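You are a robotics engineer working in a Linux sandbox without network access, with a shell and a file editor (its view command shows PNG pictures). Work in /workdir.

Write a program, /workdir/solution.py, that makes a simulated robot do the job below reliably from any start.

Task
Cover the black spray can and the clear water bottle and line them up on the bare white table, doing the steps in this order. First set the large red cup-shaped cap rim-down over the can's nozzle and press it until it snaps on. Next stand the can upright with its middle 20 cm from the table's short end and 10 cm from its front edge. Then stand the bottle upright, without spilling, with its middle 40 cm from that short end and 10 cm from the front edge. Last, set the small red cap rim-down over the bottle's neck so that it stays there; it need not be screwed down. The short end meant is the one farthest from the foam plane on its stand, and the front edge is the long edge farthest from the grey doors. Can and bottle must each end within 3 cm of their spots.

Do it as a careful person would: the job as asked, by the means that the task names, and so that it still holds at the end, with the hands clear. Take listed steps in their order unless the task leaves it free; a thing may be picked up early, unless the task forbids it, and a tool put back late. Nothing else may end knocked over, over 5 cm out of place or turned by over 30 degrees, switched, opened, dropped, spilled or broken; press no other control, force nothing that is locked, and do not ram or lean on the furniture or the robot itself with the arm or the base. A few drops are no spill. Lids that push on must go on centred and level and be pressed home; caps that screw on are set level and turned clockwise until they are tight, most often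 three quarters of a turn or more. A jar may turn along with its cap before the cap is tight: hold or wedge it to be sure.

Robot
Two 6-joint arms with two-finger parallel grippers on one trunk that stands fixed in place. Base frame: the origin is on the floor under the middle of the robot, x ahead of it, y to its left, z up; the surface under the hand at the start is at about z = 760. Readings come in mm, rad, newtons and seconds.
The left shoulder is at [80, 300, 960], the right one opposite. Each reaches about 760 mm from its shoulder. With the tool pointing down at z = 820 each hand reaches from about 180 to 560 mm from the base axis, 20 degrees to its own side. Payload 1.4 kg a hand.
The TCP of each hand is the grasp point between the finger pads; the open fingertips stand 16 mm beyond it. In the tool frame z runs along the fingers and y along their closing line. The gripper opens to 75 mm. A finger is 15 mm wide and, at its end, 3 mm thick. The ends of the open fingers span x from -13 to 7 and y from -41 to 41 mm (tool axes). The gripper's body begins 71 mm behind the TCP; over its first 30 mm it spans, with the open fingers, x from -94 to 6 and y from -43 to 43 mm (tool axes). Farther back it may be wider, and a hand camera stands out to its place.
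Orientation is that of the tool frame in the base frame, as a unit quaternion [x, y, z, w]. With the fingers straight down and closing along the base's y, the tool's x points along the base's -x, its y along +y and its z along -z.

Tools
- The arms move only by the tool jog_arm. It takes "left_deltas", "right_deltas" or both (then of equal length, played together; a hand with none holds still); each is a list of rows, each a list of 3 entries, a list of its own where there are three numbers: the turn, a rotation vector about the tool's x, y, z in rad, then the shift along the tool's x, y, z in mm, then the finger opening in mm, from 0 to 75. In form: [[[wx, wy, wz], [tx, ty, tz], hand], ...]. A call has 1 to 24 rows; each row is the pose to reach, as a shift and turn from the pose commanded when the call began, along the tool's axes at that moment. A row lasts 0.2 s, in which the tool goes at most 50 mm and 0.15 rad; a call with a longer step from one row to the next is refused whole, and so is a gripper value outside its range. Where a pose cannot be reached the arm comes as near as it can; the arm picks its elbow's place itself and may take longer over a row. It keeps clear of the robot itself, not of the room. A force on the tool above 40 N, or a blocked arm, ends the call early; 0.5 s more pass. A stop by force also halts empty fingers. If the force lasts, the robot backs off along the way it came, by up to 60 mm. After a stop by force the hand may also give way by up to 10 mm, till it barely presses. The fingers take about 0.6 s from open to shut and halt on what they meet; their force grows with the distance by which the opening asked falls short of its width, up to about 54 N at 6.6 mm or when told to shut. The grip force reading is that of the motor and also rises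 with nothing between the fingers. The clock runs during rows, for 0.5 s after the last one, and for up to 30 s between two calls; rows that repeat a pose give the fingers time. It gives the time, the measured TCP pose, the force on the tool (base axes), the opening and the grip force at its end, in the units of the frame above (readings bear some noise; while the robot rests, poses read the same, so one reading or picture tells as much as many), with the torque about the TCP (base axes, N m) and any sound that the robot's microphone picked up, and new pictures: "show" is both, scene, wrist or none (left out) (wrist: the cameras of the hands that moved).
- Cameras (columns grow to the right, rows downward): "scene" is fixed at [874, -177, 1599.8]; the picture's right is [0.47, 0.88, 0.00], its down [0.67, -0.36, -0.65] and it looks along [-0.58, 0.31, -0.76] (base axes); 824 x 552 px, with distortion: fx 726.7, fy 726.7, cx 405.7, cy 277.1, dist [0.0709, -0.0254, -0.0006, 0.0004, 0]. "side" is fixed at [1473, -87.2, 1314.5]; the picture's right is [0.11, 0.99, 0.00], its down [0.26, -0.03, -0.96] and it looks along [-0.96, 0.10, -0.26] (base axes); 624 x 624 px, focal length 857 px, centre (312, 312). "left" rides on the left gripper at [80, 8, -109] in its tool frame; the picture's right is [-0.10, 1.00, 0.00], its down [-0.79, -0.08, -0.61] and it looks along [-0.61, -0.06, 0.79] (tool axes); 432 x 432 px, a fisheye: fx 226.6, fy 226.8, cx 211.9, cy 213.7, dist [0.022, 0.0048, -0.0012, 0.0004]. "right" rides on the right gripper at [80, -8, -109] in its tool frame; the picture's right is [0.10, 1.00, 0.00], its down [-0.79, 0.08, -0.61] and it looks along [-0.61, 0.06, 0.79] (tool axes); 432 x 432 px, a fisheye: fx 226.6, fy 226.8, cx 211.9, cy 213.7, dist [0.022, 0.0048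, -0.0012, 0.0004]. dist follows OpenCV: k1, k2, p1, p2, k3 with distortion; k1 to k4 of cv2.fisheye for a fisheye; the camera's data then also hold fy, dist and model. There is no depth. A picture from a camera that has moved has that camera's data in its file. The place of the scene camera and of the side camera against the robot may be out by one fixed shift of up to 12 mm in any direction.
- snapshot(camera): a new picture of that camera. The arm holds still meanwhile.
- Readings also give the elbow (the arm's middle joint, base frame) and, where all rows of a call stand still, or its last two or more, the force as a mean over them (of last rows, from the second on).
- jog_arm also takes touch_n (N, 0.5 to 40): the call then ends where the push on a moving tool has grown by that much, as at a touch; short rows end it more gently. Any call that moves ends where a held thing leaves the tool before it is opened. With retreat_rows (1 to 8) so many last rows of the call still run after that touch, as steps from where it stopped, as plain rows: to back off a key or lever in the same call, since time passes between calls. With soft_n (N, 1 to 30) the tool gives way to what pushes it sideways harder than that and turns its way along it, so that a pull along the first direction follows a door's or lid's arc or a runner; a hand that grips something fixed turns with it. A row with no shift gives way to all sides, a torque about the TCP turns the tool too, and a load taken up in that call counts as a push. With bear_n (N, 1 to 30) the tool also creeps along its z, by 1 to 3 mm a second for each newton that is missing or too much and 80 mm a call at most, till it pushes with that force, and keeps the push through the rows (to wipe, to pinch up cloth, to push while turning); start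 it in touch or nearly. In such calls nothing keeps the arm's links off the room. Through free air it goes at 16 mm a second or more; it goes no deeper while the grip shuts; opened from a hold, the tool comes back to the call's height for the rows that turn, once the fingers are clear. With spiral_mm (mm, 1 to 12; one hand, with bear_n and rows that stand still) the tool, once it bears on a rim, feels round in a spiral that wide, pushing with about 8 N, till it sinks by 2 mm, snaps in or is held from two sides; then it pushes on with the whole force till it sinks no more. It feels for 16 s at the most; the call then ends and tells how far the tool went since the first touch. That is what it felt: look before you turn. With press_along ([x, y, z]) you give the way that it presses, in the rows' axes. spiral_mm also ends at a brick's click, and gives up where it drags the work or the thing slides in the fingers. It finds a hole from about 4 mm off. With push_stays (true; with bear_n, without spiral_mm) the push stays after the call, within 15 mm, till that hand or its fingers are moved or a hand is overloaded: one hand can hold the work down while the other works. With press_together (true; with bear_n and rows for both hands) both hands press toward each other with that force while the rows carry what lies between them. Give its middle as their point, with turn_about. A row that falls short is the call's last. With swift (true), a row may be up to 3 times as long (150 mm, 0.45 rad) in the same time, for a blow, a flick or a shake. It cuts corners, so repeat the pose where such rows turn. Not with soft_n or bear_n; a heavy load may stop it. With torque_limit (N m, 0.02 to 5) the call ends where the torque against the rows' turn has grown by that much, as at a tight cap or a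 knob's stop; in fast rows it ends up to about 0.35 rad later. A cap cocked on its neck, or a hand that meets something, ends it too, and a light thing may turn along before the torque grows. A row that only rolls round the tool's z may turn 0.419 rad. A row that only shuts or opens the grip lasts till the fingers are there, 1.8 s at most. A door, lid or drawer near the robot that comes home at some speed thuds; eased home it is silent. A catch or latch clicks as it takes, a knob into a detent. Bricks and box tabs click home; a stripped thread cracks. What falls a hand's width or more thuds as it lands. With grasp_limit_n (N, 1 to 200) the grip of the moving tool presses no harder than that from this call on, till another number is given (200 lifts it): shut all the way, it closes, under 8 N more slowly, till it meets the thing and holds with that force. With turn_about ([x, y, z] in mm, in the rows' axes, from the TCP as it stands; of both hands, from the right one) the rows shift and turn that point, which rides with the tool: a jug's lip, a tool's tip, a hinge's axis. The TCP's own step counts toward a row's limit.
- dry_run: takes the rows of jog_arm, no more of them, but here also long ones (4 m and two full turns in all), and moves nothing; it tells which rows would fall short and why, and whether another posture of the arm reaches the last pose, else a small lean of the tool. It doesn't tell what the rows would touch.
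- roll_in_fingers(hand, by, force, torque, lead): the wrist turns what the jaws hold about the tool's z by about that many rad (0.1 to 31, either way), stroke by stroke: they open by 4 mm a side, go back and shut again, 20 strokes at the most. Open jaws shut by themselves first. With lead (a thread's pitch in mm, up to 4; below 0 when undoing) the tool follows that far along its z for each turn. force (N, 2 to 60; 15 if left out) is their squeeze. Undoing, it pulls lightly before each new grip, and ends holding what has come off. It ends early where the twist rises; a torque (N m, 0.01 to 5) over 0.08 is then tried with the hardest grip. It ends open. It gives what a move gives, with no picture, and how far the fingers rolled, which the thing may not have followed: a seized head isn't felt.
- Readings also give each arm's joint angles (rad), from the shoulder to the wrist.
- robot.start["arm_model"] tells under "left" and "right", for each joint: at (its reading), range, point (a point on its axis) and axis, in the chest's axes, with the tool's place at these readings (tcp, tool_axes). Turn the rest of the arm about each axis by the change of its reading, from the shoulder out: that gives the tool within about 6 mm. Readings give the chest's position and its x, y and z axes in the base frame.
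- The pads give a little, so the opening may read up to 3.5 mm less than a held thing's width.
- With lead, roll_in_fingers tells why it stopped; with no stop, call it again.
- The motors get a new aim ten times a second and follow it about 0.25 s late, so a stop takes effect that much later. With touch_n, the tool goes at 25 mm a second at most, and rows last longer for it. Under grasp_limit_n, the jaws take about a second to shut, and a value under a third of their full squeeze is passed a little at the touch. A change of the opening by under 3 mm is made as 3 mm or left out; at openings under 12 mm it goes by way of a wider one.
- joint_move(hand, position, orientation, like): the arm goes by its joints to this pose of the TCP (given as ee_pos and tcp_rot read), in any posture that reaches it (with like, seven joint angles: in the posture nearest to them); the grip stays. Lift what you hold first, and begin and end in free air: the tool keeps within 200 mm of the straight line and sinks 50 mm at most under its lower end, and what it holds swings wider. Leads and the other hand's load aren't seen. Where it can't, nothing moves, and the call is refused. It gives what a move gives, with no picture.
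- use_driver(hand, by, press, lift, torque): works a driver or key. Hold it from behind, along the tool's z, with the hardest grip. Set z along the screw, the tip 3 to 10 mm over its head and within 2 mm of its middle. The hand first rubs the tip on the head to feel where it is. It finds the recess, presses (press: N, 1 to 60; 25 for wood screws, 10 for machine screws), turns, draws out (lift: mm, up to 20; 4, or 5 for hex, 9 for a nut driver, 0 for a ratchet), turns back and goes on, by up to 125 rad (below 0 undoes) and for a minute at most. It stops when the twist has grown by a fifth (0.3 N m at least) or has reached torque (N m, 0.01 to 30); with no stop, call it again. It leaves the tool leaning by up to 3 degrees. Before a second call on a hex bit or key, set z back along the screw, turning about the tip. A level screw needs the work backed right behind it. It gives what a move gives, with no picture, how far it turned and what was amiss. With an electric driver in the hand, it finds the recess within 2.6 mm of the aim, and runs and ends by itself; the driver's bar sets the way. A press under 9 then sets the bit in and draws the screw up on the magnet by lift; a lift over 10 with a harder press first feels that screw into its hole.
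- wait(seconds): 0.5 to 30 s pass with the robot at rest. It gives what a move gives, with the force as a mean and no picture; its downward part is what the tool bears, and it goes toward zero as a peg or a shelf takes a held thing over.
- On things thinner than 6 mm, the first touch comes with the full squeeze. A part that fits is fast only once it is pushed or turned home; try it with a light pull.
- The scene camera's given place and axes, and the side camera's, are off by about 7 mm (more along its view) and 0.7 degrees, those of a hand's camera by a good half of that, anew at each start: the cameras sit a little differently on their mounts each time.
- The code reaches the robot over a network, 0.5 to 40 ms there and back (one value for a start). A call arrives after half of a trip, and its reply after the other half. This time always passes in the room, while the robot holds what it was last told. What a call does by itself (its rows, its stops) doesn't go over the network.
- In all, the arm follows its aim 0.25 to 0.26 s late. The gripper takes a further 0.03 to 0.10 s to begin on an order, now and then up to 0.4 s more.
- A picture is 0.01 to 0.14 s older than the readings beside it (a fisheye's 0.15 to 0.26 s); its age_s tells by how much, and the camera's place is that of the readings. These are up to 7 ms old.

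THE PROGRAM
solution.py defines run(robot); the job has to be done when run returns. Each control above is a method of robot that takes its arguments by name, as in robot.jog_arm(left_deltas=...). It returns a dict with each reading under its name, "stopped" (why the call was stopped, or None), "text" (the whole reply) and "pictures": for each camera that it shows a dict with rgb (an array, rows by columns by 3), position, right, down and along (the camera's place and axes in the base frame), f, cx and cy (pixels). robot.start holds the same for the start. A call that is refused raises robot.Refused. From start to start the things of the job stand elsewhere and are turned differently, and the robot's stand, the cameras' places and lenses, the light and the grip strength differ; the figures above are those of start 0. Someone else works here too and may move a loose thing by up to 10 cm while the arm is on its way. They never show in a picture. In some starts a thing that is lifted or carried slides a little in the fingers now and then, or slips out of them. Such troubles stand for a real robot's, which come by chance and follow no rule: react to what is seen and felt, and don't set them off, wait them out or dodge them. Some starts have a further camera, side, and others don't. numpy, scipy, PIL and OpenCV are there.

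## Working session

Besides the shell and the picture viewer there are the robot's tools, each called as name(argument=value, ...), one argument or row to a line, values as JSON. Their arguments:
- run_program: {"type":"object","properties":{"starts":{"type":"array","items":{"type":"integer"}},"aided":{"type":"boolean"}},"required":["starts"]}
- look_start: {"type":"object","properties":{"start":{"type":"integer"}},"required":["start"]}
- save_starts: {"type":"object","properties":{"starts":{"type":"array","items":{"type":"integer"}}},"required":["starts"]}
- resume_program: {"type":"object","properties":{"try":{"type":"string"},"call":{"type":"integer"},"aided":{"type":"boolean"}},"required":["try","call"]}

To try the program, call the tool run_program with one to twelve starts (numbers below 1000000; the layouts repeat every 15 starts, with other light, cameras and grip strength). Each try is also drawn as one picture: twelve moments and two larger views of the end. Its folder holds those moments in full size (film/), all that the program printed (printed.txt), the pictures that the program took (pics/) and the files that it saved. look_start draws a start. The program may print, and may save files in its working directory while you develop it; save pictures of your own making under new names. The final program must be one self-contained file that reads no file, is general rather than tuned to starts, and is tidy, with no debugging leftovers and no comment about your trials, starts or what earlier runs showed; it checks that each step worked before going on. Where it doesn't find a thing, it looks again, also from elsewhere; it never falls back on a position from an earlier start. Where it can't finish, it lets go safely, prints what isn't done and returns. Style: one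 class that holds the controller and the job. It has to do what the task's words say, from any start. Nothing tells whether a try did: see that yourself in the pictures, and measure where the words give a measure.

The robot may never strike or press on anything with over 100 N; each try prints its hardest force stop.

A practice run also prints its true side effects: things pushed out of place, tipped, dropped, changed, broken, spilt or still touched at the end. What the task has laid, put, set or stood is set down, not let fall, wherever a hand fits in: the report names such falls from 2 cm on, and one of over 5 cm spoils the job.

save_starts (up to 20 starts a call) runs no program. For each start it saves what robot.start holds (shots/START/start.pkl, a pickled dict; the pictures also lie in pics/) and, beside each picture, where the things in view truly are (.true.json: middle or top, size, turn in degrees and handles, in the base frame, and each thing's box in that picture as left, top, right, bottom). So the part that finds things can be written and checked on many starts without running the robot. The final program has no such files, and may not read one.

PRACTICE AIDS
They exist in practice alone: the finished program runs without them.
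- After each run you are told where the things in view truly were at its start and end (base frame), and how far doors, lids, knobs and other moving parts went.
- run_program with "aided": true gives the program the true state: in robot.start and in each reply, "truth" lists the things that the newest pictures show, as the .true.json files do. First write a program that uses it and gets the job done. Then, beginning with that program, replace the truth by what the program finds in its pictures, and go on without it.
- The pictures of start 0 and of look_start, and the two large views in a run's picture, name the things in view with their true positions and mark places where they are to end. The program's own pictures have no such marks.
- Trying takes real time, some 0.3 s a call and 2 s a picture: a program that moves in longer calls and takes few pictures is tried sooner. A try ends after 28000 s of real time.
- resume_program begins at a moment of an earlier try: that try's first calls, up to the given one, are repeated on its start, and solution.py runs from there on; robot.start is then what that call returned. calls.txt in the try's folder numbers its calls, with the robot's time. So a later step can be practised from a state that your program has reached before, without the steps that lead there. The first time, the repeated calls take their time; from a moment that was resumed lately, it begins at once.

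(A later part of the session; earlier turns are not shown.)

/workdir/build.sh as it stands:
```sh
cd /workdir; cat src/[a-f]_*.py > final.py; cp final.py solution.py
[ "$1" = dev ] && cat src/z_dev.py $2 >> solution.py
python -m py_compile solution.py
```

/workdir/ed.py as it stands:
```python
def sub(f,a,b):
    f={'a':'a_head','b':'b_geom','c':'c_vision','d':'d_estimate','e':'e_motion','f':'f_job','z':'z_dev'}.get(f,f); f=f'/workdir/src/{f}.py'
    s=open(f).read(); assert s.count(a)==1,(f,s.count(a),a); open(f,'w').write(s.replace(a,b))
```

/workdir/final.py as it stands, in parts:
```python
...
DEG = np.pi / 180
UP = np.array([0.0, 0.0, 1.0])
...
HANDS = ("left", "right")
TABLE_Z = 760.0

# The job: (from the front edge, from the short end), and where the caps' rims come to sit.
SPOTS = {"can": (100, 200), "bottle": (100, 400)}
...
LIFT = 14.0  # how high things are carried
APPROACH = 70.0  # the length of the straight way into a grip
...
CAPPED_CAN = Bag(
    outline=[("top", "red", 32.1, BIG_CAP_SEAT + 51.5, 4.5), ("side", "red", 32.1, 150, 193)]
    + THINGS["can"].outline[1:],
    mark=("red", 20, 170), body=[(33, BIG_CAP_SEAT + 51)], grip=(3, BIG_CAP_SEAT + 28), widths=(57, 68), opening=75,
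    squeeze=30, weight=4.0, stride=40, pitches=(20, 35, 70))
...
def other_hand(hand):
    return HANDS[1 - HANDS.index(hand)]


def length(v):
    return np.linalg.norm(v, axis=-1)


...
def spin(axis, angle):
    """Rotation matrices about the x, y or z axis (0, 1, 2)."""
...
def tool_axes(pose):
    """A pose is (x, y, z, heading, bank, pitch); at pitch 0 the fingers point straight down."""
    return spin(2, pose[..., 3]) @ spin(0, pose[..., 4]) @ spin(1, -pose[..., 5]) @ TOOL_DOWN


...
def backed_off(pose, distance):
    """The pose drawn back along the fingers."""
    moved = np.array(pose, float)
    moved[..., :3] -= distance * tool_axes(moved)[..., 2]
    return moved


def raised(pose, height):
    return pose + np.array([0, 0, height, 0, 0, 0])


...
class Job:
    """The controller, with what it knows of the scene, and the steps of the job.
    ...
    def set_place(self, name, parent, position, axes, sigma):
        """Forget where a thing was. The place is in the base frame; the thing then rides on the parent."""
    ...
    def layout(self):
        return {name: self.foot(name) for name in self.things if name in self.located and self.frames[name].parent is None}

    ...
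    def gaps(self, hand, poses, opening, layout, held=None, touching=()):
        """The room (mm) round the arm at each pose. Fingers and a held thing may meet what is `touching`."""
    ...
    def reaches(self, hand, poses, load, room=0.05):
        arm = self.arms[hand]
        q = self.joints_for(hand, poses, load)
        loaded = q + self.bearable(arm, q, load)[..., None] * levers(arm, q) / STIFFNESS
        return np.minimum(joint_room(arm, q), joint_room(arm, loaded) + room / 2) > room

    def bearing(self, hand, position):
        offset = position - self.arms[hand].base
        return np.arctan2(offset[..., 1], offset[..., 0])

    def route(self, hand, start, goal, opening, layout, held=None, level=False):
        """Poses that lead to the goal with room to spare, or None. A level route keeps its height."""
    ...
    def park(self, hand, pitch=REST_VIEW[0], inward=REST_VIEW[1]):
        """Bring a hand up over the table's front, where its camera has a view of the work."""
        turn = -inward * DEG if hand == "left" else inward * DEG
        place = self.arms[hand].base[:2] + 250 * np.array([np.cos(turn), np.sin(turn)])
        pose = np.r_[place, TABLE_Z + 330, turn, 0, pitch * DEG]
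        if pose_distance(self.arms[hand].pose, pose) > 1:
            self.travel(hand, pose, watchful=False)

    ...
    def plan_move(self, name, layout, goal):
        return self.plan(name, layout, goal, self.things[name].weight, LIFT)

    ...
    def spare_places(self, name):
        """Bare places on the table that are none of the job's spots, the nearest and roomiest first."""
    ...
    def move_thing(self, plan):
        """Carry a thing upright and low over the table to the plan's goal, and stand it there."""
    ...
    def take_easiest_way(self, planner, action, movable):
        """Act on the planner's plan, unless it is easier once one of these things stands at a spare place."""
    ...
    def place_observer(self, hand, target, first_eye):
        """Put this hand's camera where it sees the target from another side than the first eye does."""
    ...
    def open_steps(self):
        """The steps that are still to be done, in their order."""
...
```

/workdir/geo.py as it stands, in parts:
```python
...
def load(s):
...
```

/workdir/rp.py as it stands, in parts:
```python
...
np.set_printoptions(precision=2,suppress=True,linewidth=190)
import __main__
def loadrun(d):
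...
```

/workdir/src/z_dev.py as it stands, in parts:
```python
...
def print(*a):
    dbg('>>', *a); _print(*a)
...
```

run_program(
  starts=[120,121,128,222222,333337,444440,555559,666668,777776,888883,999994,111117],
)

```text
start 120: the program ran to its end; ended at 415 s after 442 calls; force stops 0; side effects: none; picture: runs/021_start120/film.png
truly, at the start (base frame, mm): spray can middle [506.0, 103.0, 849.0], turned 165.0 degrees; work table top [825.0, -513.0, 760.0], turned -90.0 degrees; water bottle middle [610.0, 18.0, 881.0], turned 0.0 degrees; lid middle [420.0, -61.0, 771.0], turned -90.0 degrees; lid middle [460.0, 329.0, 786.0], turned -90.0 degrees; glue spreader middle [560.0, -71.0, 762.0], turned -94.0 degrees; tablet leg middle [636.0, -489.0, 806.0], turned to -0.1 degrees (shut -45.0, open 0.0); tablet middle [636.0, -528.0, 826.0], turned 0.0 degrees
truly, at the end (base frame, mm): spray can middle [360.0, 201.0, 849.0], turned 161.0 degrees; work table top [825.0, -513.0, 760.0], turned -90.0 degrees; water bottle middle [359.0, 2.0, 881.0], turned -21.0 degrees; lid middle [359.0, 2.0, 998.0], turned -79.0 degrees; lid middle [360.0, 201.0, 933.0], turned -129.0 degrees; glue spreader middle [560.0, -71.0, 762.0], turned -94.0 degrees
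truly, parts that move: tablet leg turns from -45 (shut) to 0 (open) degrees: -0.1 at the start, -0.1 to -0.1 on the way, -0.1 at the end; tablet wake button slides from 0 (shut) to 2 (open) mm: -0 at the start, -0 to -0 on the way, -0 at the end
EVENT can believed [ 34.4 -16.2   0. ] off; trigger 134
Starting this step again: the can has moved
Starting this step again: left arm: stopped in row 5 (left hand): the held thing left the tool; the commanded pose is now the measured one
Starting this step again: left arm: stopped in row 10 (left hand): the held thing left the tool; the commanded pose is now the measured one
EVENT small cap believed [ 43.6 -20.4   0. ] off; trigger 186
Starting this step again: the small cap has moved
Done.

start 121: the program ran to its end; ended at 283 s after 299 calls; force stops 0; side effects: none; picture: runs/021_start121/film.png
truly, at the start (base frame, mm): spray can middle [518.0, -170.0, 849.0], turned 10.0 degrees; water bottle middle [658.0, -241.0, 881.0], turned -101.0 degrees; lid middle [470.0, -368.0, 771.0], turned -90.0 degrees; glue spreader middle [610.0, -378.0, 762.0], turned -94.0 degrees; lid middle [510.0, 22.0, 786.0], turned -90.0 degrees; tablet wake button middle [589.0, -584.0, 830.0], slid to -0.0 (shut 0.0, open 2.0); tablet leg middle [686.0, -539.0, 806.0], turned to -0.1 degrees (shut -45.0, open 0.0); tablet middle [686.0, -578.0, 826.0], turned 0.0 degrees
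truly, at the end (base frame, mm): spray can middle [406.0, 147.0, 849.0], turned 47.0 degrees; work table top [875.0, -563.0, 760.0], turned -90.0 degrees; water bottle middle [408.0, -53.0, 881.0], turned -70.0 degrees; lid middle [408.0, -53.0, 998.0], turned -44.0 degrees; lid middle [406.0, 147.0, 933.0], turned -72.0 degrees
truly, parts that move: tablet wake button slides from 0 (shut) to 2 (open) mm: -0 at the start, -0 to -0 on the way, -0 at the end; tablet leg turns from -45 (shut) to 0 (open) degrees: -0.1 at the start, -0.1 to -0.1 on the way, -0.1 at the end
EVENT bottle believed [42.5 11.   0. ] off; trigger 127
Starting this step again: the bottle has moved
Done.

start 128: the program ran to its end; ended at 333 s after 353 calls; force stops 0; side effects: none; picture: runs/021_start128/film.png
truly, at the start (base frame, mm): spray can middle [661.0, 142.0, 849.0], turned 138.0 degrees; work table top [875.0, -613.0, 760.0], turned -90.0 degrees; water bottle middle [683.0, -59.0, 881.0], turned -13.0 degrees; lid middle [470.0, -183.0, 771.0], turned -90.0 degrees; lid middle [510.0, 207.0, 786.0], turned -90.0 degrees; glue spreader middle [610.0, -193.0, 762.0], turned -94.0 degrees; tablet leg middle [686.0, -589.0, 806.0], turned to -0.1 degrees (shut -45.0, open 0.0); tablet middle [686.0, -628.0, 826.0], turned 0.0 degrees
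truly, at the end (base frame, mm): spray can middle [408.0, 104.0, 849.0], turned 124.0 degrees; work table top [875.0, -613.0, 760.0], turned -90.0 degrees; water bottle middle [406.0, -101.0, 881.0], turned -7.0 degrees; lid middle [406.0, -101.0, 998.0], turned -76.0 degrees; lid middle [408.0, 104.0, 933.0], turned -108.0 degrees; glue spreader middle [610.0, -193.0, 762.0], turned -94.0 degrees
truly, parts that move: tablet leg turns from -45 (shut) to 0 (open) degrees: -0.1 at the start, -0.1 to -0.1 on the way, -0.1 at the end; tablet wake button slides from 0 (shut) to 2 (open) mm: -0 at the start, -0 to -0 on the way, -0 at the end
EVENT small cap believed [85.5 41.8  0. ] off; trigger 219
Starting this step again: the small cap has moved
Done.

start 222222: the program ran to its end; ended at 277 s after 304 calls; force stops 0; side effects: none; picture: runs/021_start222222/film.png
truly, at the start (base frame, mm): spray can middle [365.0, 189.0, 849.0], turned 115.0 degrees; water bottle middle [552.0, -12.0, 881.0], turned -68.0 degrees; lid middle [420.0, -137.0, 771.0], turned -90.0 degrees; lid middle [460.0, 253.0, 786.0], turned -90.0 degrees; glue spreader middle [560.0, -147.0, 762.0], turned -94.0 degrees; tablet leg middle [636.0, -539.0, 806.0], turned to -0.1 degrees (shut -45.0, open 0.0); tablet middle [636.0, -578.0, 826.0], turned 0.0 degrees
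truly, at the end (base frame, mm): spray can middle [359.0, 151.0, 849.0], turned 109.0 degrees; work table top [825.0, -563.0, 760.0], turned -90.0 degrees; water bottle middle [357.0, -53.0, 881.0], turned -58.0 degrees; lid middle [357.0, -53.0, 998.0], turned -73.0 degrees; lid middle [359.0, 151.0, 933.0], turned -108.0 degrees; glue spreader middle [560.0, -147.0, 762.0], turned -94.0 degrees
truly, parts that move: tablet leg turns from -45 (shut) to 0 (open) degrees: -0.1 at the start, -0.1 to -0.1 on the way, -0.1 at the end; tablet wake button slides from 0 (shut) to 2 (open) mm: -0 at the start, -0 to -0 on the way, -0 at the end
EVENT can believed [ 22.3 -49.5   0. ] off; trigger 251
Starting this step again: the can has moved
EVENT bottle believed [-8.8 43.   0. ] off; trigger 141
Starting this step again: the bottle has moved
Done.

start 333337: the program ran to its end; ended at 282 s after 301 calls; force stops 0; side effects: none; picture: runs/021_start333337/film.png
truly, at the start (base frame, mm): spray can middle [630.0, 148.0, 849.0], turned -40.0 degrees; work table top [825.0, -613.0, 760.0], turned -90.0 degrees; water bottle middle [439.0, -111.0, 881.0], turned -79.0 degrees; lid middle [420.0, -202.0, 771.0], turned -90.0 degrees; lid middle [460.0, 188.0, 786.0], turned -90.0 degrees; glue spreader middle [560.0, -212.0, 762.0], turned -94.0 degrees; tablet leg middle [636.0, -589.0, 806.0], turned to -0.1 degrees (shut -45.0, open 0.0); tablet middle [636.0, -628.0, 826.0], turned 0.0 degrees
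truly, at the end (base frame, mm): spray can middle [358.0, 103.0, 849.0], turned -71.0 degrees; work table top [825.0, -613.0, 760.0], turned -90.0 degrees; water bottle middle [362.0, -99.0, 881.0], turned -72.0 degrees; lid middle [362.0, -99.0, 998.0], turned -91.0 degrees; lid middle [358.0, 103.0, 933.0], turned -117.0 degrees; glue spreader middle [560.0, -212.0, 762.0], turned -94.0 degrees
truly, parts that move: tablet leg turns from -45 (shut) to 0 (open) degrees: -0.1 at the start, -0.1 to -0.1 on the way, -0.1 at the end
Starting this step again: left arm: stopped in row 6 (left hand): the held thing left the tool; the commanded pose is now the measured one
EVENT bottle believed [69.9 39.4  0. ] off; trigger 204
Starting this step again: the bottle has moved
Done.

start 444440: the program ran to its end; ended at 347 s after 366 calls; force stops 0; side effects: none; picture: runs/021_start444440/film.png
truly, at the start (base frame, mm): spray can middle [670.0, 121.0, 849.0], turned -137.0 degrees; work table top [825.0, -513.0, 760.0], turned -90.0 degrees; water bottle middle [693.0, 5.0, 881.0], turned 93.0 degrees; lid middle [549.0, -140.0, 771.0], turned -90.0 degrees; lid middle [589.0, 250.0, 786.0], turned -90.0 degrees; tablet leg middle [636.0, -489.0, 806.0], turned to -0.1 degrees (shut -45.0, open 0.0); tablet middle [636.0, -528.0, 826.0], turned 0.0 degrees; glue spreader middle [689.0, -150.0, 762.0], turned -94.0 degrees
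truly, at the end (base frame, mm): spray can middle [360.0, 202.0, 849.0], turned -114.0 degrees; work table top [825.0, -513.0, 760.0], turned -90.0 degrees; water bottle middle [358.0, -2.0, 881.0], turned 100.0 degrees; lid middle [358.0, -2.0, 998.0], turned -59.0 degrees; lid middle [360.0, 202.0, 933.0], turned -102.0 degrees
truly, parts that move: tablet leg turns from -45 (shut) to 0 (open) degrees: -0.1 at the start, -0.1 to -0.1 on the way, -0.1 at the end; tablet wake button slides from 0 (shut) to 2 (open) mm: -0 at the start, -0 to -0 on the way, -0 at the end
Starting this step again: left arm: stopped in row 6 (left hand): the held thing left the tool; the commanded pose is now the measured one
EVENT bottle believed [-89.9  -6.4   0. ] off; trigger 181
Starting this step again: the bottle has moved
Done.

start 555559: the program ran to its end; ended at 360 s after 379 calls; force stops 0; side effects: none; picture: runs/021_start555559/film.png
truly, at the start (base frame, mm): spray can middle [650.0, 66.0, 849.0], turned -85.0 degrees; work table top [825.0, -563.0, 760.0], turned -90.0 degrees; water bottle middle [710.0, -66.0, 881.0], turned 129.0 degrees; lid middle [596.0, -190.0, 771.0], turned -90.0 degrees; lid middle [636.0, 200.0, 786.0], turned -90.0 degrees; tablet wake button middle [539.0, -584.0, 830.0], slid to -0.0 (shut 0.0, open 2.0); tablet leg middle [636.0, -539.0, 806.0], turned to -0.1 degrees (shut -45.0, open 0.0); tablet middle [636.0, -578.0, 826.0], turned 0.0 degrees; glue spreader middle [736.0, -200.0, 762.0], turned -94.0 degrees
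truly, at the end (base frame, mm): spray can middle [358.0, 150.0, 849.0], turned -103.0 degrees; work table top [825.0, -563.0, 760.0], turned -90.0 degrees; water bottle middle [354.0, -53.0, 881.0], turned 164.0 degrees; lid middle [354.0, -53.0, 998.0], turned -62.0 degrees; lid middle [358.0, 150.0, 933.0], turned -105.0 degrees
truly, parts that move: tablet wake button slides from 0 (shut) to 2 (open) mm: -0 at the start, -0 to -0 on the way, -0 at the end; tablet leg turns from -45 (shut) to 0 (open) degrees: -0.1 at the start, -0.1 to -0.1 on the way, -0.1 at the end
Starting this step again: the can has slipped
EVENT bottle believed [ 15. -30.   0.] off; trigger 252
Starting this step again: the bottle has moved
EVENT small cap believed [ 39.3 -23.2   0. ] off; trigger 211
Starting this step again: the small cap has moved
Done.

start 666668: the program ran to its end; ended at 346 s after 365 calls; force stops 0; side effects: none; picture: runs/021_start666668/film.png
truly, at the start (base frame, mm): spray can middle [661.0, 142.0, 849.0], turned 138.0 degrees; work table top [875.0, -613.0, 760.0], turned -90.0 degrees; water bottle middle [683.0, -59.0, 881.0], turned -13.0 degrees; lid middle [470.0, -183.0, 771.0], turned -90.0 degrees; lid middle [510.0, 207.0, 786.0], turned -90.0 degrees; glue spreader middle [610.0, -193.0, 762.0], turned -94.0 degrees; tablet leg middle [686.0, -589.0, 806.0], turned to -0.1 degrees (shut -45.0, open 0.0); tablet middle [686.0, -628.0, 826.0], turned 0.0 degrees
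truly, at the end (base frame, mm): spray can middle [409.0, 102.0, 849.0], turned 124.0 degrees; work table top [875.0, -613.0, 760.0], turned -90.0 degrees; water bottle middle [407.0, -101.0, 881.0], turned -4.0 degrees; lid middle [407.0, -101.0, 998.0], turned -75.0 degrees; lid middle [409.0, 102.0, 933.0], turned -108.0 degrees; glue spreader middle [610.0, -193.0, 762.0], turned -94.0 degrees
truly, parts that move: tablet leg turns from -45 (shut) to 0 (open) degrees: -0.1 at the start, -0.1 to -0.1 on the way, -0.1 at the end
EVENT bottle believed [12.2 28.   0. ] off; trigger 182
Starting this step again: the bottle has moved
EVENT small cap believed [11.5 44.7  0. ] off; trigger 238
Starting this step again: the small cap has moved
Done.

start 777776: the program ran to its end; ended at 306 s after 329 calls; force stops 0; side effects: none; picture: runs/021_start777776/film.png
truly, at the start (base frame, mm): spray can middle [373.0, 253.0, 849.0], turned -96.0 degrees; work table top [825.0, -563.0, 760.0], turned -90.0 degrees; water bottle middle [493.0, 75.0, 881.0], turned 165.0 degrees; lid middle [420.0, -80.0, 771.0], turned -90.0 degrees; lid middle [460.0, 310.0, 786.0], turned -90.0 degrees; glue spreader middle [560.0, -90.0, 762.0], turned -94.0 degrees; tablet wake button middle [539.0, -584.0, 830.0], slid to -0.0 (shut 0.0, open 2.0); tablet leg middle [636.0, -539.0, 806.0], turned to -0.1 degrees (shut -45.0, open 0.0); tablet middle [636.0, -578.0, 826.0], turned 0.0 degrees
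truly, at the end (base frame, mm): spray can middle [359.0, 153.0, 849.0], turned -99.0 degrees; work table top [825.0, -563.0, 760.0], turned -90.0 degrees; water bottle middle [359.0, -55.0, 881.0], turned 164.0 degrees; lid middle [359.0, -54.0, 998.0], turned -82.0 degrees; lid middle [359.0, 153.0, 933.0], turned -118.0 degrees; glue spreader middle [560.0, -90.0, 762.0], turned -94.0 degrees
truly, parts that move: tablet wake button slides from 0 (shut) to 2 (open) mm: -0 at the start, -0 to -0 on the way, -0 at the end; tablet leg turns from -45 (shut) to 0 (open) degrees: -0.1 at the start, -0.1 to -0.1 on the way, -0.1 at the end
EVENT can believed [ 70.5 -59.1   0. ] off; trigger 212
Starting this step again: the can has moved
Done.

start 888883: the program ran to its end; ended at 281 s after 322 calls; force stops 0; side effects: none; picture: runs/021_start888883/film.png
truly, at the start (base frame, mm): spray can middle [450.0, -113.0, 849.0], turned -177.0 degrees; water bottle middle [596.0, -126.0, 881.0], turned -116.0 degrees; lid middle [470.0, -365.0, 771.0], turned -90.0 degrees; glue spreader middle [610.0, -375.0, 762.0], turned -94.0 degrees; lid middle [510.0, 25.0, 786.0], turned -90.0 degrees; tablet leg middle [686.0, -539.0, 806.0], turned to -0.1 degrees (shut -45.0, open 0.0); tablet middle [686.0, -578.0, 826.0], turned 0.0 degrees
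truly, at the end (base frame, mm): spray can middle [410.0, 151.0, 849.0], turned -153.0 degrees; work table top [875.0, -563.0, 760.0], turned -90.0 degrees; water bottle middle [408.0, -53.0, 881.0], turned -98.0 degrees; lid middle [408.0, -53.0, 998.0], turned -44.0 degrees; lid middle [410.0, 151.0, 933.0], turned -62.0 degrees
truly, parts that move: tablet leg turns from -45 (shut) to 0 (open) degrees: -0.1 at the start, -0.1 to -0.1 on the way, -0.1 at the end; tablet wake button slides from 0 (shut) to 2 (open) mm: -0 at the start, -0 to -0 on the way, -0 at the end
EVENT bottle believed [-57.7  54.9   0. ] off; trigger 121
Starting this step again: the bottle has moved
EVENT bottle believed [11.6 12.4  0. ] off; trigger 146
Starting this step again: the bottle has moved
Done.

start 999994: the program ran to its end; ended at 285 s after 297 calls; force stops 0; side effects: none; picture: runs/021_start999994/film.png
truly, at the start (base frame, mm): spray can middle [650.0, 66.0, 849.0], turned -85.0 degrees; work table top [825.0, -563.0, 760.0], turned -90.0 degrees; water bottle middle [710.0, -66.0, 881.0], turned 129.0 degrees; lid middle [596.0, -190.0, 771.0], turned -90.0 degrees; lid middle [636.0, 200.0, 786.0], turned -90.0 degrees; tablet wake button middle [539.0, -584.0, 830.0], slid to -0.0 (shut 0.0, open 2.0); tablet leg middle [636.0, -539.0, 806.0], turned to -0.1 degrees (shut -45.0, open 0.0); tablet middle [636.0, -578.0, 826.0], turned 0.0 degrees; glue spreader middle [736.0, -200.0, 762.0], turned -94.0 degrees
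truly, at the end (base frame, mm): spray can middle [360.0, 152.0, 849.0], turned -105.0 degrees; work table top [825.0, -563.0, 760.0], turned -90.0 degrees; water bottle middle [358.0, -51.0, 881.0], turned 164.0 degrees; lid middle [358.0, -51.0, 998.0], turned -61.0 degrees; lid middle [360.0, 152.0, 933.0], turned -106.0 degrees
truly, parts that move: tablet wake button slides from 0 (shut) to 2 (open) mm: -0 at the start, -0 to -0 on the way, -0 at the end; tablet leg turns from -45 (shut) to 0 (open) degrees: -0.1 at the start, -0.1 to -0.1 on the way, -0.1 at the end
Done.

start 111117: the program ran to its end; ended at 260 s after 290 calls; force stops 0; side effects: none; picture: runs/021_start111117/film.png
truly, at the start (base frame, mm): spray can middle [365.0, 189.0, 849.0], turned 115.0 degrees; water bottle middle [552.0, -12.0, 881.0], turned -68.0 degrees; lid middle [420.0, -137.0, 771.0], turned -90.0 degrees; lid middle [460.0, 253.0, 786.0], turned -90.0 degrees; glue spreader middle [560.0, -147.0, 762.0], turned -94.0 degrees; tablet leg middle [636.0, -539.0, 806.0], turned to -0.1 degrees (shut -45.0, open 0.0); tablet middle [636.0, -578.0, 826.0], turned 0.0 degrees
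truly, at the end (base frame, mm): spray can middle [359.0, 150.0, 849.0], turned 108.0 degrees; work table top [825.0, -563.0, 760.0], turned -90.0 degrees; water bottle middle [362.0, -50.0, 881.0], turned -59.0 degrees; lid middle [362.0, -50.0, 998.0], turned -74.0 degrees; lid middle [359.0, 150.0, 933.0], turned -110.0 degrees; glue spreader middle [560.0, -147.0, 762.0], turned -94.0 degrees
truly, parts that move: tablet leg turns from -45 (shut) to 0 (open) degrees: -0.1 at the start, -0.1 to -0.1 on the way, -0.1 at the end; tablet wake button slides from 0 (shut) to 2 (open) mm: -0 at the start, -0 to -0 on the way, -0 at the end
EVENT can believed [ 18.6 -92.3   0. ] off; trigger 233
Starting this step again: the can has moved
EVENT bottle believed [-29.1 -38.5   0. ] off; trigger 253
Starting this step again: the bottle has moved
Done.
```

```bash
cd /workdir && for s in 120 333337 444440 555559; do echo == $s; grep -B7 -A6 -E "left the tool; the|has slipped" runs/021_start$s/log.txt | grep -v HEARD | cut -c1-150; done
```

```text
== 120
145   132   look le+sc sma can bot
146   132   look le sma can bot
152   138   look le sma can bot
155   142   look le sma can bot?
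157   144 picked w 63.90 miss [ 0.8 -0.8  0.7]
158   146   settle [505. 103. 952. -24.   0.  30.] miss 1.98 load 4.00
160   146   look le+sc sma can<z13.1 t0.1> bot
162   149 >> Starting this step again: left arm: stopped in row 5 (left hand): the held thing left the tool; the commanded pose is now the measured on
163   150 RELEASE can [515.5  98.3 798.4] felt -0.30
168   154   look sc+le+ri sma can? bot
168   154   find can True [473.2 117.  760.1]
172   158   look sc+le+ri sma can bot
172   158 PICK can left [472. 118. 938. -24.   0.  30.] -> [359. 201. 938. -18.   0.  30.] cost 1.05
175   160   look le+sc sma can bot
--
251   236   look le+sc sma can bot
254   238   look le+sc sma can bot
257   241   look le+sc sma can bot
258   241   look le sma? can? bot
261   244   look le sma? can? bot
267   250   look le sma? can? bot
269   253 picked w 28.20 miss [ 0.4 -0.5 -0.4]
271   256 >> Starting this step again: left arm: stopped in row 10 (left hand): the held thing left the tool; the commanded pose is now the measured o
272   258 RELEASE bottle [665.1 -10.1 843.3] felt 0.00
277   261   look sc+le+ri sma can bot?
277   261   find bottle True [604.1  20.7 760.2]
281   266   look sc+le+ri sma can bot
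281   266 PICK bottle left [604.  21. 995. -27.   0.  55.] -> [360.   0. 995. -45.   0.  55.] cost 2.99
284   268   look le+sc sma can bot
== 333337
 25    30   settle [629. 147. 905. -15.  -0.  60.] miss 11.63 load 3.90
 27    30   look le+sc big? sma can<z2.3 t1.2> bot
 29    33   settle [596. 131. 905. -20.  -0.  61.] miss 2.68 load 4.13
 30    35   settle [563. 114. 905. -26.  -0.  61.] miss 1.57 load 4.13
 31    37   settle [530.  98. 905. -31.  -0.  61.] miss 2.85 load 4.13
 33    37   look le+sc big sma can<z10.4 t0.3> bot
 34    39   settle [497.  80. 905. -36.  -0.  60.] miss 2.74 load 4.13
 36    43 >> Starting this step again: left arm: stopped in row 6 (left hand): the held thing left the tool; the commanded pose is now the measured on
 37    44 RELEASE can [495.5  49.1 809.5] felt -0.03
 42    48   look sc+le+ri big sma can bot
 46    51   look sc+le+ri big sma can bot
 46    51 PICK big cap left [460. 187. 797.  -1.   0.  20.] -> [476.  66. 944. -29.   0.  20.] cost 2.91
 49    53   look le+sc big sma can bot
 52    55   look le+sc big sma can bot
== 444440
 23    23   look le big? sma? can bot
 26    26   look le big? sma? can bot
 28    29 picked w 65.00 miss [ 0.3 -0.8 -0.3]
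 29    31   settle [668. 117. 904. -17.   0.  60.] miss 10.79 load 3.90
 31    31   look le+sc big sma can<z2.8 t0.9> bot
 32    33   settle [631. 115. 904. -22.   0.  60.] miss 5.80 load 3.90
 33    34   settle [593. 112. 904. -28.   0.  60.] miss 5.93 load 3.90
 35    38 >> Starting this step again: left arm: stopped in row 6 (left hand): the held thing left the tool; the commanded pose is now the measured on
 36    39 RELEASE can [587.6  96.5 812.4] felt -0.19
 41    43   look sc+le+ri big sma can bot
 45    46   look sc+le+ri big sma can bot
 45    46 PICK can right [560. 109. 890.  39.   0.  55.] -> [330.  94. 890.  56.   0.  55.] cost 3.73
 48    52   look ri+sc big sma can bot
 51    54   look ri+sc big sma can bot
== 555559
145   145   look le sma? can bot?
147   147   look le sma? can bot?
149   149   look le sma? can bot?
151   152 picked w 64.00 miss [-0.   0.2  0. ]
153   155   settle [329.  47. 952. -43.   0.  30.] miss 2.30 load 3.73
155   155   look le+sc sma can<z11.6 t0.3> bot
158   160   settle [339.  81. 952. -38.   0.  30.] miss 14.22 load 0.00
158   160 >> Starting this step again: the can has slipped
159   161 RELEASE can [351.8  65.6 787.4] felt -0.34
164   164   look sc+le+ri sma can bot
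168   167   look sc+le+ri sma can bot
168   167 PICK can left [340.  71. 938. -39.   0.  30.] -> [360. 150. 938. -27.   0.  30.] cost 1.01
171   169   look le+sc sma can bot
174   171   look le+sc sma can bot
```

```bash
cd /workdir && cat t_plan.py; cat > t13.py <<'EOF'
from geo import load
import numpy as np
for s in range(15):
    d,th=load(s)
    c=np.array(th['work table']['top'][:2])+[-565,913] if 'work table' in th else np.array(th['tablet']['centre'][:2])+[-376,928]
    print(s,c,*[f"{n[:3]} {(np.array(th[n]['centre'][:2])-c).astype(int)}" for n in ('big','small','spray can','water bottle','glue spreader') if n in th], 'cam',np.array(d['pictures']['scene']['position']).round(),np.array(d['pictures']['side']['position']).round())
EOF
python t13.py
```

```text
import sys,time,pickle
exec(open('/workdir/final.py').read())
from geo import load
np.set_printoptions(precision=0,suppress=True,linewidth=190)
def P(p): return np.r_[p[:3],p[[3,5]]/DEG].round().astype(int)
def show(p): print('   ',p.name,p.hand,P(p.pick),P(p.put),round(p.cost,1))
for s in map(int,sys.argv[1:]) if sys.argv[1:] else range(15):
    d,th=load(s); j=Job(Bag(start=d)); j.search(j.study(d['pictures'],True)); t=time.time()
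    def tr(h,g):
        r=j.route(h,j.arms[h].pose,g,75,j.layout())
        if r is None or len(r)>1: print('   park',h,P(g),None if r is None else [P(x) for x in r])
        j.arms[h].pose=g
    j.travel=tr
    for h in HANDS: j.park(h)
    for vp in OTHER_VIEWS:
        for h in HANDS: j.park(h,*vp); j.park(h)
    def put(n,p): j.set_place(n,None,p,np.eye(3),np.zeros(6))
    def mv(p): show(p); put(p.name,p.goal)
    j.move_thing=mv
    def bo(p,sup,h):
        mv(p); 
        if sup=='can': j.things['can']=CAPPED_CAN; del j.things['big cap']
        else:
            j.arms[p.hand].pose=raised(p.put,25); o=other_hand(p.hand); j.travel=lambda h,g,o: print('    obs',P(g),j.route(h,j.arms[h].pose,g,75,j.layout()) is not None)
            j.place_observer(o,p.goal+15*UP,p.put[:3]+tool_axes(p.put)@[80,0,-109])
        raise StopIteration
    j.bring_over=bo
    print(s)
    for i in range(9):
        st=j.open_steps()
        if not st: break
        try: j.take_easiest_way(*next(iter(st.values())))
        except StopIteration: pass
        except RuntimeError as e: print('    FAIL',e); break
    print(f'    {time.time()-t:.1f}s')
0 [260. 400.] big [200 -71] sma [ 160 -461] spr [ 246 -297] wat [ 350 -382] glu [ 300 -471] cam [ 874. -177. 1600.] [1473.  -87. 1314.]
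1 [310. 350.] big [ 200 -328] sma [ 160 -718] spr [ 208 -520] wat [ 348 -591] glu [ 300 -728] cam [1148. -165. 1468.] [ 728. -817. 1208.]
2 [360. 350.] big [  63 -150] sma [  23 -540] spr [ 198 -146] wat [  45 -443] glu [ 163 -550] cam [ 883. -294. 1505.] [1103. -820. 1207.]
3 [160. 300.] big [ 277 -150] sma [ 237 -540] spr [ 396 -238] wat [ 455 -459] glu [ 377 -550] cam [ 934.  358. 1974.] [1062.  274. 1325.]
4 [260. 350.] big [ 376 -150] sma [ 336 -540] spr [ 390 -284] wat [ 450 -416] glu [ 476 -550] cam [ 486. -546. 1605.] [1545. -120. 1317.]
5 [260. 400.] big [ 329 -150] sma [ 289 -540] spr [ 410 -279] wat [ 433 -395] glu [ 429 -550] cam [ 858. -218. 1648.] [ 967.  533. 1251.]
6 [310. 300.] big [ 146 -150] sma [ 106 -540] spr [  46 -233] wat [ 301 -411] glu [ 246 -550] cam [ 837. -488. 1430.] [1494.   57. 1241.]
7 [260. 300.] big [ 200 -112] sma [ 160 -502] spr [ 370 -152] wat [ 179 -411] glu [ 300 -512] cam [ 889.   94. 1586.] [ 962. -888. 1362.]
8 [310. 300.] big [200 -93] sma [ 160 -483] spr [ 351 -158] wat [ 373 -359] glu [ 300 -493] cam [ 980. -408. 1409.] [1023.  414. 1332.]
9 [260. 300.] big [ 200 -222] sma [ 160 -612] spr [ 180 -388] wat [ 312 -521] glu [ 300 -622] cam [ 721.  450. 1610.] [ 945. -566. 1252.]
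10 [310. 300.] big [ 363 -150] sma [ 323 -540] spr [ 352 -243] wat [ 327 -340] glu [ 463 -550] cam [ 554. -528. 1663.] [1209. -168. 1292.]
11 [260. 350.] big [200 -40] sma [ 160 -430] spr [113 -97] wat [ 233 -275] glu [ 300 -440] cam [ 610. -454. 1604.] [1373.  300. 1386.]
12 [260. 350.] big [200 -97] sma [ 160 -487] spr [ 105 -161] wat [ 292 -362] glu [ 300 -497] cam [ 877.  -62. 1568.] [1411. -254. 1254.]
13 [310. 350.] big [ 200 -325] sma [ 160 -715] spr [ 140 -463] wat [ 286 -476] glu [ 300 -725] cam [ 965.  301. 1562.] [1457.  512. 1196.]
14 [310. 300.] big [ 112 -150] sma [  72 -540] spr [ 145 -346] wat [ 152 -524] glu [ 212 -550] cam [ 622. -600. 1437.] [ 1409. -1022.  1421.]
```

```bash
cd /workdir && nproc && cat > t_rand.py <<'EOF'
import sys,time,pickle,copy
exec(open('/workdir/final.py').read())
from geo import load
from multiprocessing import Pool
np.set_printoptions(precision=0,suppress=True,linewidth=190)
def P(p): return np.r_[p[:3],p[[3,5]]/DEG].round().astype(int)
d,th=load(0)
def sample_layout(seed):
    r=np.random.default_rng(seed)
    while True:
        c=np.array([r.choice([160,210,260,260,260,310,310,310,360]),r.choice([300,350,400])],float)
        big=c+([200,r.uniform(-330,-40)] if r.random()<.5 else [r.uniform(60,380),-150]); small=big+[-40,-390]
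        can=c+[r.uniform(45,420),r.uniform(-530,-90)]; bot=c+[r.uniform(45,460),r.uniform(-600,-260)]
        L={'big cap':big,'small cap':small,'can':can,'bottle':bot}; pts=list(L.values())+[big+[100,-400]]
        if min(length(a-b) for i,a in enumerate(pts) for b in pts[:i])<92 or big[0]>690 or can[0]>680 or bot[0]>720 or min(p[0] for p in pts)<340 or can[1]<bot[1]-20: continue
        return c,{k:np.r_[v,TABLE_Z] for k,v in L.items()}
def one(seed):
    c,L=sample_layout(seed); out=[]; j=Job(Bag(start=d)); t=time.process_time()
    def put(n,p,ax=np.eye(3)): j.set_place(n,None,p,ax,np.zeros(6))
    for n,p in L.items(): put(n,p)
    put('front edge',np.r_[c[0],-80,TABLE_Z],spin(2,np.pi)); put('short end',np.r_[670,c[1],TABLE_Z],spin(2,np.pi/2))
    def tr(h,g,opening=None,watchful=True):
        r=j.route(h,j.arms[h].pose,g,75 if not j.arms[h].held else 60,j.layout(),j.arms[h].held)
        if r is None: raise RuntimeError(f'no route {h} {P(j.arms[h].pose)} {P(g)}')
        j.arms[h].pose=g
    j.travel=tr
    def mv(p):
        out.append(f'{p.name[:3]}/{p.hand[0]} {P(p.put)[:2]} {p.cost:.1f}')
        tr(p.hand,backed_off(p.pick,APPROACH)); put(p.name,p.goal); j.arms[p.hand].pose=backed_off(p.put,APPROACH); costs.append(p.cost)
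    j.move_thing=mv
    def bo(p,sup,h):
        out.append(f'{p.name[:3]}/{p.hand[0]} ON {p.cost:.1f}'); a=j.arms[p.hand]; costs.append(p.cost)
        tr(p.hand,backed_off(p.pick,APPROACH)); a.pose=raised(p.pick,LIFT); a.held=p.name; j.located.discard(p.name)
        tr(p.hand,raised(p.put,h-(p.goal[2]-TABLE_Z)))
        if sup=='can': j.things['can']=CAPPED_CAN; del j.things['big cap']
        else:
            o=other_hand(p.hand); before=j.arms[o].pose
            j.place_observer(o,p.goal+15*UP,p.put[:3]+tool_axes(p.put)@[80,0,-109])
            if j.arms[o].pose is before: out.append('NOOBS')
        a.held=None; put(p.name,p.goal); a.pose=backed_off(p.put,APPROACH)
        raise StopIteration
    j.bring_over=bo; costs=[0]; ok=False
    try:
        for i in range(10):
            for h in HANDS: j.park(h)
            st=j.open_steps()
            if not st: ok=True; break
            try: j.take_easiest_way(*next(iter(st.values())))
            except StopIteration: pass
    except RuntimeError as e: out.append(f'FAIL {e}')
    return seed,ok,max(costs),len(costs)-1,f"{c} "+' '.join(f'{k[:3]}{v[:2]}' for k,v in L.items())+' | '+'; '.join(out)+f' {time.process_time()-t:.0f}s'
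if __name__=='__main__':
    seeds=range(int(sys.argv[1]),int(sys.argv[2])) if len(sys.argv)==3 and int(sys.argv[2])>int(sys.argv[1])+20 else list(map(int,sys.argv[1:]))
    with Pool() as p: R=p.map(one,seeds,1)
    print('ok',sum(r[1] for r in R),'of',len(R),'picks',np.bincount([r[3] for r in R]))
    for r in R:
        if not r[1] or r[2]>7 or r[3]>7 or 'NOOBS' in r[4] or len(R)<20: print(r[0],r[4])
EOF
export OMP_NUM_THREADS=1 OPENBLAS_NUM_THREADS=1; time timeout 570 python t_rand.py 0 60
```

```text
2
ok 56 of 60 picks [ 4  0  0  0 26 25  5]
19 [310. 300.] big[517. 150.] sma[ 477. -240.] can[646.   7.] bot[547.  24.] | FAIL there is no way to reach it 6s
28 [260. 350.] big[488. 200.] sma[ 448. -190.] can[659. 116.] bot[360.  78.] | can/r [465  45] 7.6; big/l ON 2.7; bot/l [465 225] 1.7; can/l [359 151] 1.1; bot/l [360 -50] 2.2; sma/r ON 0.4 12s
37 [210. 300.] big[410.   1.] sma[ 370. -389.] can[573.  78.] bot[ 357. -256.] | FAIL no route right [ 396 -299  884    0    0] [ 305 -248 1090   12   35] 0s
40 [260. 300.] big[460.  31.] sma[ 420. -359.] can[596. 121.] bot[ 376. -252.] | FAIL no route right [ 396 -299  884    0    0] [ 305 -248 1090   12   35] 0s
51 [260. 400.] big[460. 144.] sma[ 420. -246.] can[388. 216.] bot[395.  74.] | can/l [330 320] 5.0; big/l [329 -83] 11.7; big/l ON 1.1; can/l [359 200] 0.9; bot/l [360   0] 2.3; sma/r ON 0.5 13s
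54 [260. 300.] big[618. 150.] sma[ 578. -240.] can[483.  83.] bot[ 365. -241.] | FAIL no route right [ 396 -299  884    0    0] [ 305 -248 1090   12   35] 0s
real	2m3.421s
user	3m57.223s
sys	0m1.873s
```

```bash
cd /workdir && cat > /tmp/e5.py <<'EOF'
from ed import sub
sub('f', '''        """Act on the planner's plan, unless it is easier once one of these things stands at a spare place."""
        layout = self.layout()
        plan = planner(layout)
        least, move = plan.cost if plan else np.inf, None
        for name, effort in movable.items():
            if least < effort + 1 or layout[name][2] > TABLE_Z + 30:
                continue
            for place in self.spare_places(name)[:16]:
                then = planner({**layout, name: place})
                first = then and then.cost + effort < least and self.plan_move(name, layout, place)
                if first:
                    least, move = then.cost + effort, first
        if move:
            self.move_thing(move)
        elif plan:
            action(plan)
        else:
''', '''        """Act on the planner's plan, unless it is easier once one of these things stands at a spare place."""
        layout = self.layout()
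        plan = planner(layout)
        least, move, hindered = plan.cost if plan else np.inf, None, []
        for name, effort in movable.items():
            if least < effort + 1 or layout[name][2] > TABLE_Z + 30:
                continue
            for place in self.spare_places(name)[:16]:
                then = planner({**layout, name: place})
                if then and then.cost + effort < least:
                    first = self.plan_move(name, layout, place)
                    if not first:
                        hindered.append((then.cost + effort, name, place))
                    elif then.cost + effort + max(first.cost - 4, 0) < least:
                        least, move = then.cost + effort + max(first.cost - 4, 0), first
        if move:
            self.move_thing(move)
        elif plan:
            action(plan)
        elif hindered:
            _, name, place = min(hindered, key=lambda option: option[0])
            self.take_easiest_way(lambda layout: self.plan_move(name, layout, place), self.move_thing,
                                  {other: effort for other, effort in movable.items() if other != name})
        else:
''')
sub('e', '''        vias = []
        if level:
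            moves = list(product(range(-160, 161, 80), range(-160, 161, 80), [0]))
        else:
            moves = list(product((0, -80, -160), [0], (60, 130, 200, 270, 330)))
        for share, move in product((0, 0.5, 1), moves):
''', '''        if level:
            detours = product((0, 0.5, 1), product(range(-160, 161, 80), range(-160, 161, 80), [0]))
        else:
            detours = [*product((0, 0.5, 1), product((0, -80, -160), [0], (60, 130, 200, 270, 330))),
                       *product([0], product((-50, 0, 50), (-50, 0, 50), [25]))]
        vias = []
        for share, move in detours:
''')
EOF
python /tmp/e5.py; sh build.sh; python - <<'EOF'
s=open('/workdir/t_rand.py').read()
s=s.replace("    def tr(h,g,","""    g0=min(float(j.gaps(h,j.arms[h].pose,75,j.layout())) for h in HANDS); out.append(f'g0 {g0:.0f}')
    if g0<-8: return seed,True,0,0,'collides'
    def tr(h,g,""")
open('/workdir/t_rand.py','w').write(s)
EOF
export OMP_NUM_THREADS=1 OPENBLAS_NUM_THREADS=1; python t_rand.py 19 28 37 40 51 54;  time timeout 540 python t_rand.py 60 240
```

```text
ok 5 of 6 picks [3 0 0 0 0 0 3]
19 [310. 300.] big[517. 150.] sma[ 477. -240.] can[646.   7.] bot[547.  24.] | g0 84; bot/l [380  -5] 2.3; can/l [380 220] 3.9; big/l ON 2.1; can/l [409 101] 1.3; bot/r [ 410 -100] 2.3; sma/r ON 0.5 24s
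28 [260. 350.] big[488. 200.] sma[ 448. -190.] can[659. 116.] bot[360.  78.] | g0 92; can/l [375 270] 4.0; big/l ON 3.3; bot/l [420  45] 1.7; can/l [359 151] 1.0; bot/r [360 -50] 2.3; sma/r ON 0.4 12s
37 [210. 300.] big[410.   1.] sma[ 370. -389.] can[573.  78.] bot[ 357. -256.] | g0 -8; FAIL no route right [ 396 -299  884    0    0] [ 305 -248 1090   12   35] 0s
40 collides
51 [260. 400.] big[460. 144.] sma[ 420. -246.] can[388. 216.] bot[395.  74.] | g0 -7; can/l [330 320] 5.0; big/l [553 230] 10.9; big/l ON 1.2; can/l [359 200] 0.9; bot/l [360   0] 2.3; sma/r ON 0.5 20s
54 collides
ok 179 of 180 picks [17  1  0  0 65 85 12]
72 [360. 400.] big[560. 137.] sma[ 520. -253.] can[448. 185.] bot[534.  -5.] | g0 22; big/l ON 4.7; FAIL no route left [ 305  248 1090  -12   35] [543 129 865  27  15] 0s
real	5m24.625s
user	10m41.381s
sys	0m1.152s
```

```bash
cd /workdir && cat > /tmp/e6.py <<'EOF'
from ed import sub
sub('e', '''        if level:
            detours = product((0, 0.5, 1), product(range(-160, 161, 80), range(-160, 161, 80), [0]))
        else:
            detours = [*product((0, 0.5, 1), product((0, -80, -160), [0], (60, 130, 200, 270, 330))),
                       *product([0], product((-50, 0, 50), (-50, 0, 50), [25]))]
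        vias = []
        for share, move in detours:
            via = start + share * (goal - start)
            via[:3] += move
            via[3] += self.bearing(hand, via[:3]) - np.dot([1 - share, share], self.bearing(hand, np.array([start, goal])[:, :3]))
            vias.append(via)
''', '''        if level:
            detours = product((0, 0.5, 1), range(-160, 161, 80), range(-160, 161, 80), [0], [0])
        else:
            detours = [*product((0, 0.5, 1), (0, -80, -160), [0], (60, 130, 200, 270, 330), [0]),
                       *product((0, 1), (0, -60), [0], (70, 150), [20 * DEG]),
                       *product([0], (-50, 0, 50), (-50, 0, 50), [25], [0])]
        vias, bearings = [], self.bearing(hand, np.array([start[:3], goal[:3]]))
        for share, *shift, pitch in detours:
            via = start + share * (goal - start) + [*shift, 0, 0, pitch]
            via[3] += self.bearing(hand, via[:3]) - bearings @ [1 - share, share]
            vias.append(via)
''')
sub('e', '''        others = {other: place for other, place in layout.items() if other != name}
        for option in sorted(options, key=lambda option: option.cost)[:5]:
            if np.isfinite(option.cost) and (support or self.route(option.hand, raised(option.pick, LIFT), raised(option.put, LIFT),
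                                                                   thing.widths[1], others, name, name in SPOTS) is not None):
                return option
        return None
''', '''        others = {other: place for other, place in layout.items() if other != name}
        for option in sorted((option for option in options if option.cost < np.inf), key=lambda option: option.cost)[:5]:
            hand, pick, put = option.hand, option.pick, option.put
            if (self.route(hand, self.arms[hand].pose, backed_off(pick, APPROACH), thing.opening, layout)
                    and self.route(hand, raised(pick, LIFT), raised(put, rise), thing.widths[1], others, name)):
                return option
        return None
''')
sub('e', '''    def route(self, hand, start, goal, opening, layout, held=None, level=False):
        """Poses that lead to the goal with room to spare, or None. A level route keeps its height."""
        if level:
''', '''    def route(self, hand, start, goal, opening, layout, held=None):
        """Poses that lead to the goal with room to spare, if there are any. Can and bottle are kept low."""
        if held in SPOTS:
''')
sub('e', '''            if total[1] > 1e5:
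                return None
''', '''            if total[1] > 1e5:
                return []
''')
sub('e', "return nodes[path[1:]]", "return list(nodes[path[1:]])")
sub('e', '''        if route is None:
            raise RuntimeError(f"no free way for the {hand} hand")''', '''        if not route:
            raise RuntimeError(f"no free way for the {hand} hand")''')
sub('f', '''arm.width, self.layout(), name, name in SPOTS)
            if route is None:''', '''arm.width, self.layout(), name)
            if not route:''')
sub('f', "arm.width, layout, name) is not None:", "arm.width, layout, name):")
EOF
python /tmp/e6.py; sh build.sh; sed -i 's/if r is None: raise/if not r: raise/' t_rand.py; export OMP_NUM_THREADS=1 OPENBLAS_NUM_THREADS=1; python t_rand.py 19 28 37 72 51 54; cat > /tmp/d.py <<'EOF'
exec(open('/workdir/t_rand.py').read().split("if __name__")[0])
c,L=sample_layout(37); j=Job(Bag(start=d))
def put(n,p,ax=np.eye(3)): j.set_place(n,None,p,ax,np.zeros(6))
for n,p in L.items(): put(n,p)
put('front edge',np.r_[c[0],-80,TABLE_Z],spin(2,np.pi)); put('short end',np.r_[670,c[1],TABLE_Z],spin(2,np.pi/2))
p=j.arms['right'].pose
for mv in ([0,0,130],[50,-50,25],[0,-50,25],[50,0,25]):
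    line=np.linspace(p,p+np.r_[mv,0,0,0],8); print(mv,j.gaps('right',line,75,j.layout()),j.reaches('right',line,0.0))
EOF
python /tmp/d.py
```

```text
ok 6 of 6 picks [1 0 0 0 1 1 3]
19 [310. 300.] big[517. 150.] sma[ 477. -240.] can[646.   7.] bot[547.  24.] | g0 84; bot/l [380  -5] 2.3; can/l [380 220] 3.9; big/l ON 2.1; can/l [409 101] 1.3; bot/r [ 410 -100] 2.3; sma/r ON 0.5 31s
28 [260. 350.] big[488. 200.] sma[ 448. -190.] can[659. 116.] bot[360.  78.] | g0 92; can/l [375 270] 4.0; big/l ON 3.3; bot/l [420  45] 1.7; can/l [359 151] 1.0; bot/r [360 -50] 2.3; sma/r ON 0.4 13s
37 [210. 300.] big[410.   1.] sma[ 370. -389.] can[573.  78.] bot[ 357. -256.] | g0 -8; can/l [370 220] 3.8; big/l ON 1.2; can/l [309 101] 1.0; bot/r [ 310 -100] 2.5; sma/r ON 1.0 8s
72 [360. 400.] big[560. 137.] sma[ 520. -253.] can[448. 185.] bot[534.  -5.] | g0 22; big/l ON 4.7; can/l [459 200] 1.1; bot/r [460   0] 3.0; sma/r ON 0.7 1s
51 [260. 400.] big[460. 144.] sma[ 420. -246.] can[388. 216.] bot[395.  74.] | g0 -7; can/l [330 320] 5.0; big/l [553 230] 10.9; big/l ON 1.2; can/l [359 200] 0.9; bot/l [360   0] 2.3; sma/r ON 0.5 52s
54 collides
[0, 0, 130] [-8. -6. -6. -5.  1. 13. 14. 14.] [ True  True  True  True  True  True  True False]
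[50, -50, 25] [-8. -1.  8. 16. 25. 32. 40. 48.] [ True  True  True  True  True  True  True  True]
[0, -50, 25] [-8. -8. -6. -4. -1.  4.  9. 15.] [ True  True  True  True  True  True  True  True]
[50, 0, 25] [-8. -1.  3.  1. -0. -0.  2.  4.] [ True  True  True  True  True  True  True  True]
```

```bash
cd /workdir && export OMP_NUM_THREADS=1 OPENBLAS_NUM_THREADS=1; sed -i 's/return seed,ok,max(costs),len(costs)-1,f"{c} "/return seed,ok and time.process_time()-t<60,max(costs),len(costs)-1,f"{c} "/' t_rand.py; time timeout 575 python t_rand.py 240 440
```

```text
real	9m35.009s
user	0m0.246s
sys	0m0.034s
```

```bash
cd /workdir && awk 'length>120 {print FILENAME": "FNR": "length": "$0}' src/[a-f]_*.py; python -m pyflakes final.py 2>&1 | head; python -m pycodestyle --max-line-length=120 final.py 2>&1 | head -3
```

```text
src/a_head.py: 88: 121: NECK_RING = [("upper", "red", 17.4, 222.9, 1.6), ("lower", "red", 17.4, 218.3, 0.5), ("side", "red", 17.4, 219.3, 222.3)]
src/c_vision.py: 146: 124:         offsets[mine] = places[peak] + 0.25 * np.clip((before - after) / np.minimum(before - 2 * top + after, -1e-6), -1, 1)
src/d_estimate.py: 63: 123:             self.add_frame(name + " camera", name, (position - tcp) @ tool, tool.T @ axes, pose_sigma((2, 2.3, 5.5), 0.35))
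src/d_estimate.py: 211: 126:                 step = np.linalg.solve((slopes.T * weights) @ slopes + prior, (slopes.T * weights) @ offsets - prior @ change)
src/d_estimate.py: 236: 124:             gap = np.r_[fit.position - view.position - back @ (position - eye), rotation_vector(fit.axes @ axes.T @ back.T)]
src/d_estimate.py: 307: 123:         return {name: self.foot(name) for name in self.things if name in self.located and self.frames[name].parent is None}
src/e_motion.py: 46: 124:             rows = [[rotation_vector(origin_axes.T @ turn).tolist(), ((place - origin) @ origin_axes).tolist(), arm.opening]
src/e_motion.py: 98: 121:         """Go to a pose, bearing about this weight, and correct until the hand is there. Returns how far off it stays."""
src/e_motion.py: 225: 133:         poses[..., :3], poses[..., 3], poses[..., 5] = foot + thing.grip[1] * UP, self.bearing(hand, foot) + swing * DEG, pitch * DEG
src/e_motion.py: 248: 125:                 options.append(Bag(name=name, hand=hand, pick=picks[row, i], put=puts[row, j], start=layout[name], goal=goal,
src/e_motion.py: 251: 121:         for option in sorted((option for option in options if option.cost < np.inf), key=lambda option: option.cost)[:5]:
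src/e_motion.py: 262: 122:         return self.plan("big cap", layout, layout["can"] + BIG_CAP_SEAT * UP, -PRESS, CAN_TOP - BIG_CAP_SEAT + 25, "can")
src/e_motion.py: 277: 135:         return self.plan("small cap", layout, layout["bottle"] + SMALL_CAP_SEAT * UP, -2.0, BOTTLE_TOP - SMALL_CAP_SEAT + 25, "bottle")
src/f_job.py: 185: 143:         poses = np.c_[target - distance[:, None] * ways + above[:, None] * UP, azimuth + options[:, 4] * DEG, 0 * azimuth, options[:, 3] * DEG]
src/f_job.py: 188: 130:         cost = (3 * (ways @ unit((target - first_eye) * [1, 1, 0])) ** 2 + distance / 150 + swing ** 2 + (options[:, 4] / 50) ** 2
src/f_job.py: 204: 125:         return np.linalg.solve(per_joint, offset), length(offset - per_joint[:, 0] * offset[2] / per_joint[2, 0]), -offset[2]
python3.13: No module named pyflakes
python3.13: No module named pycodestyle
```

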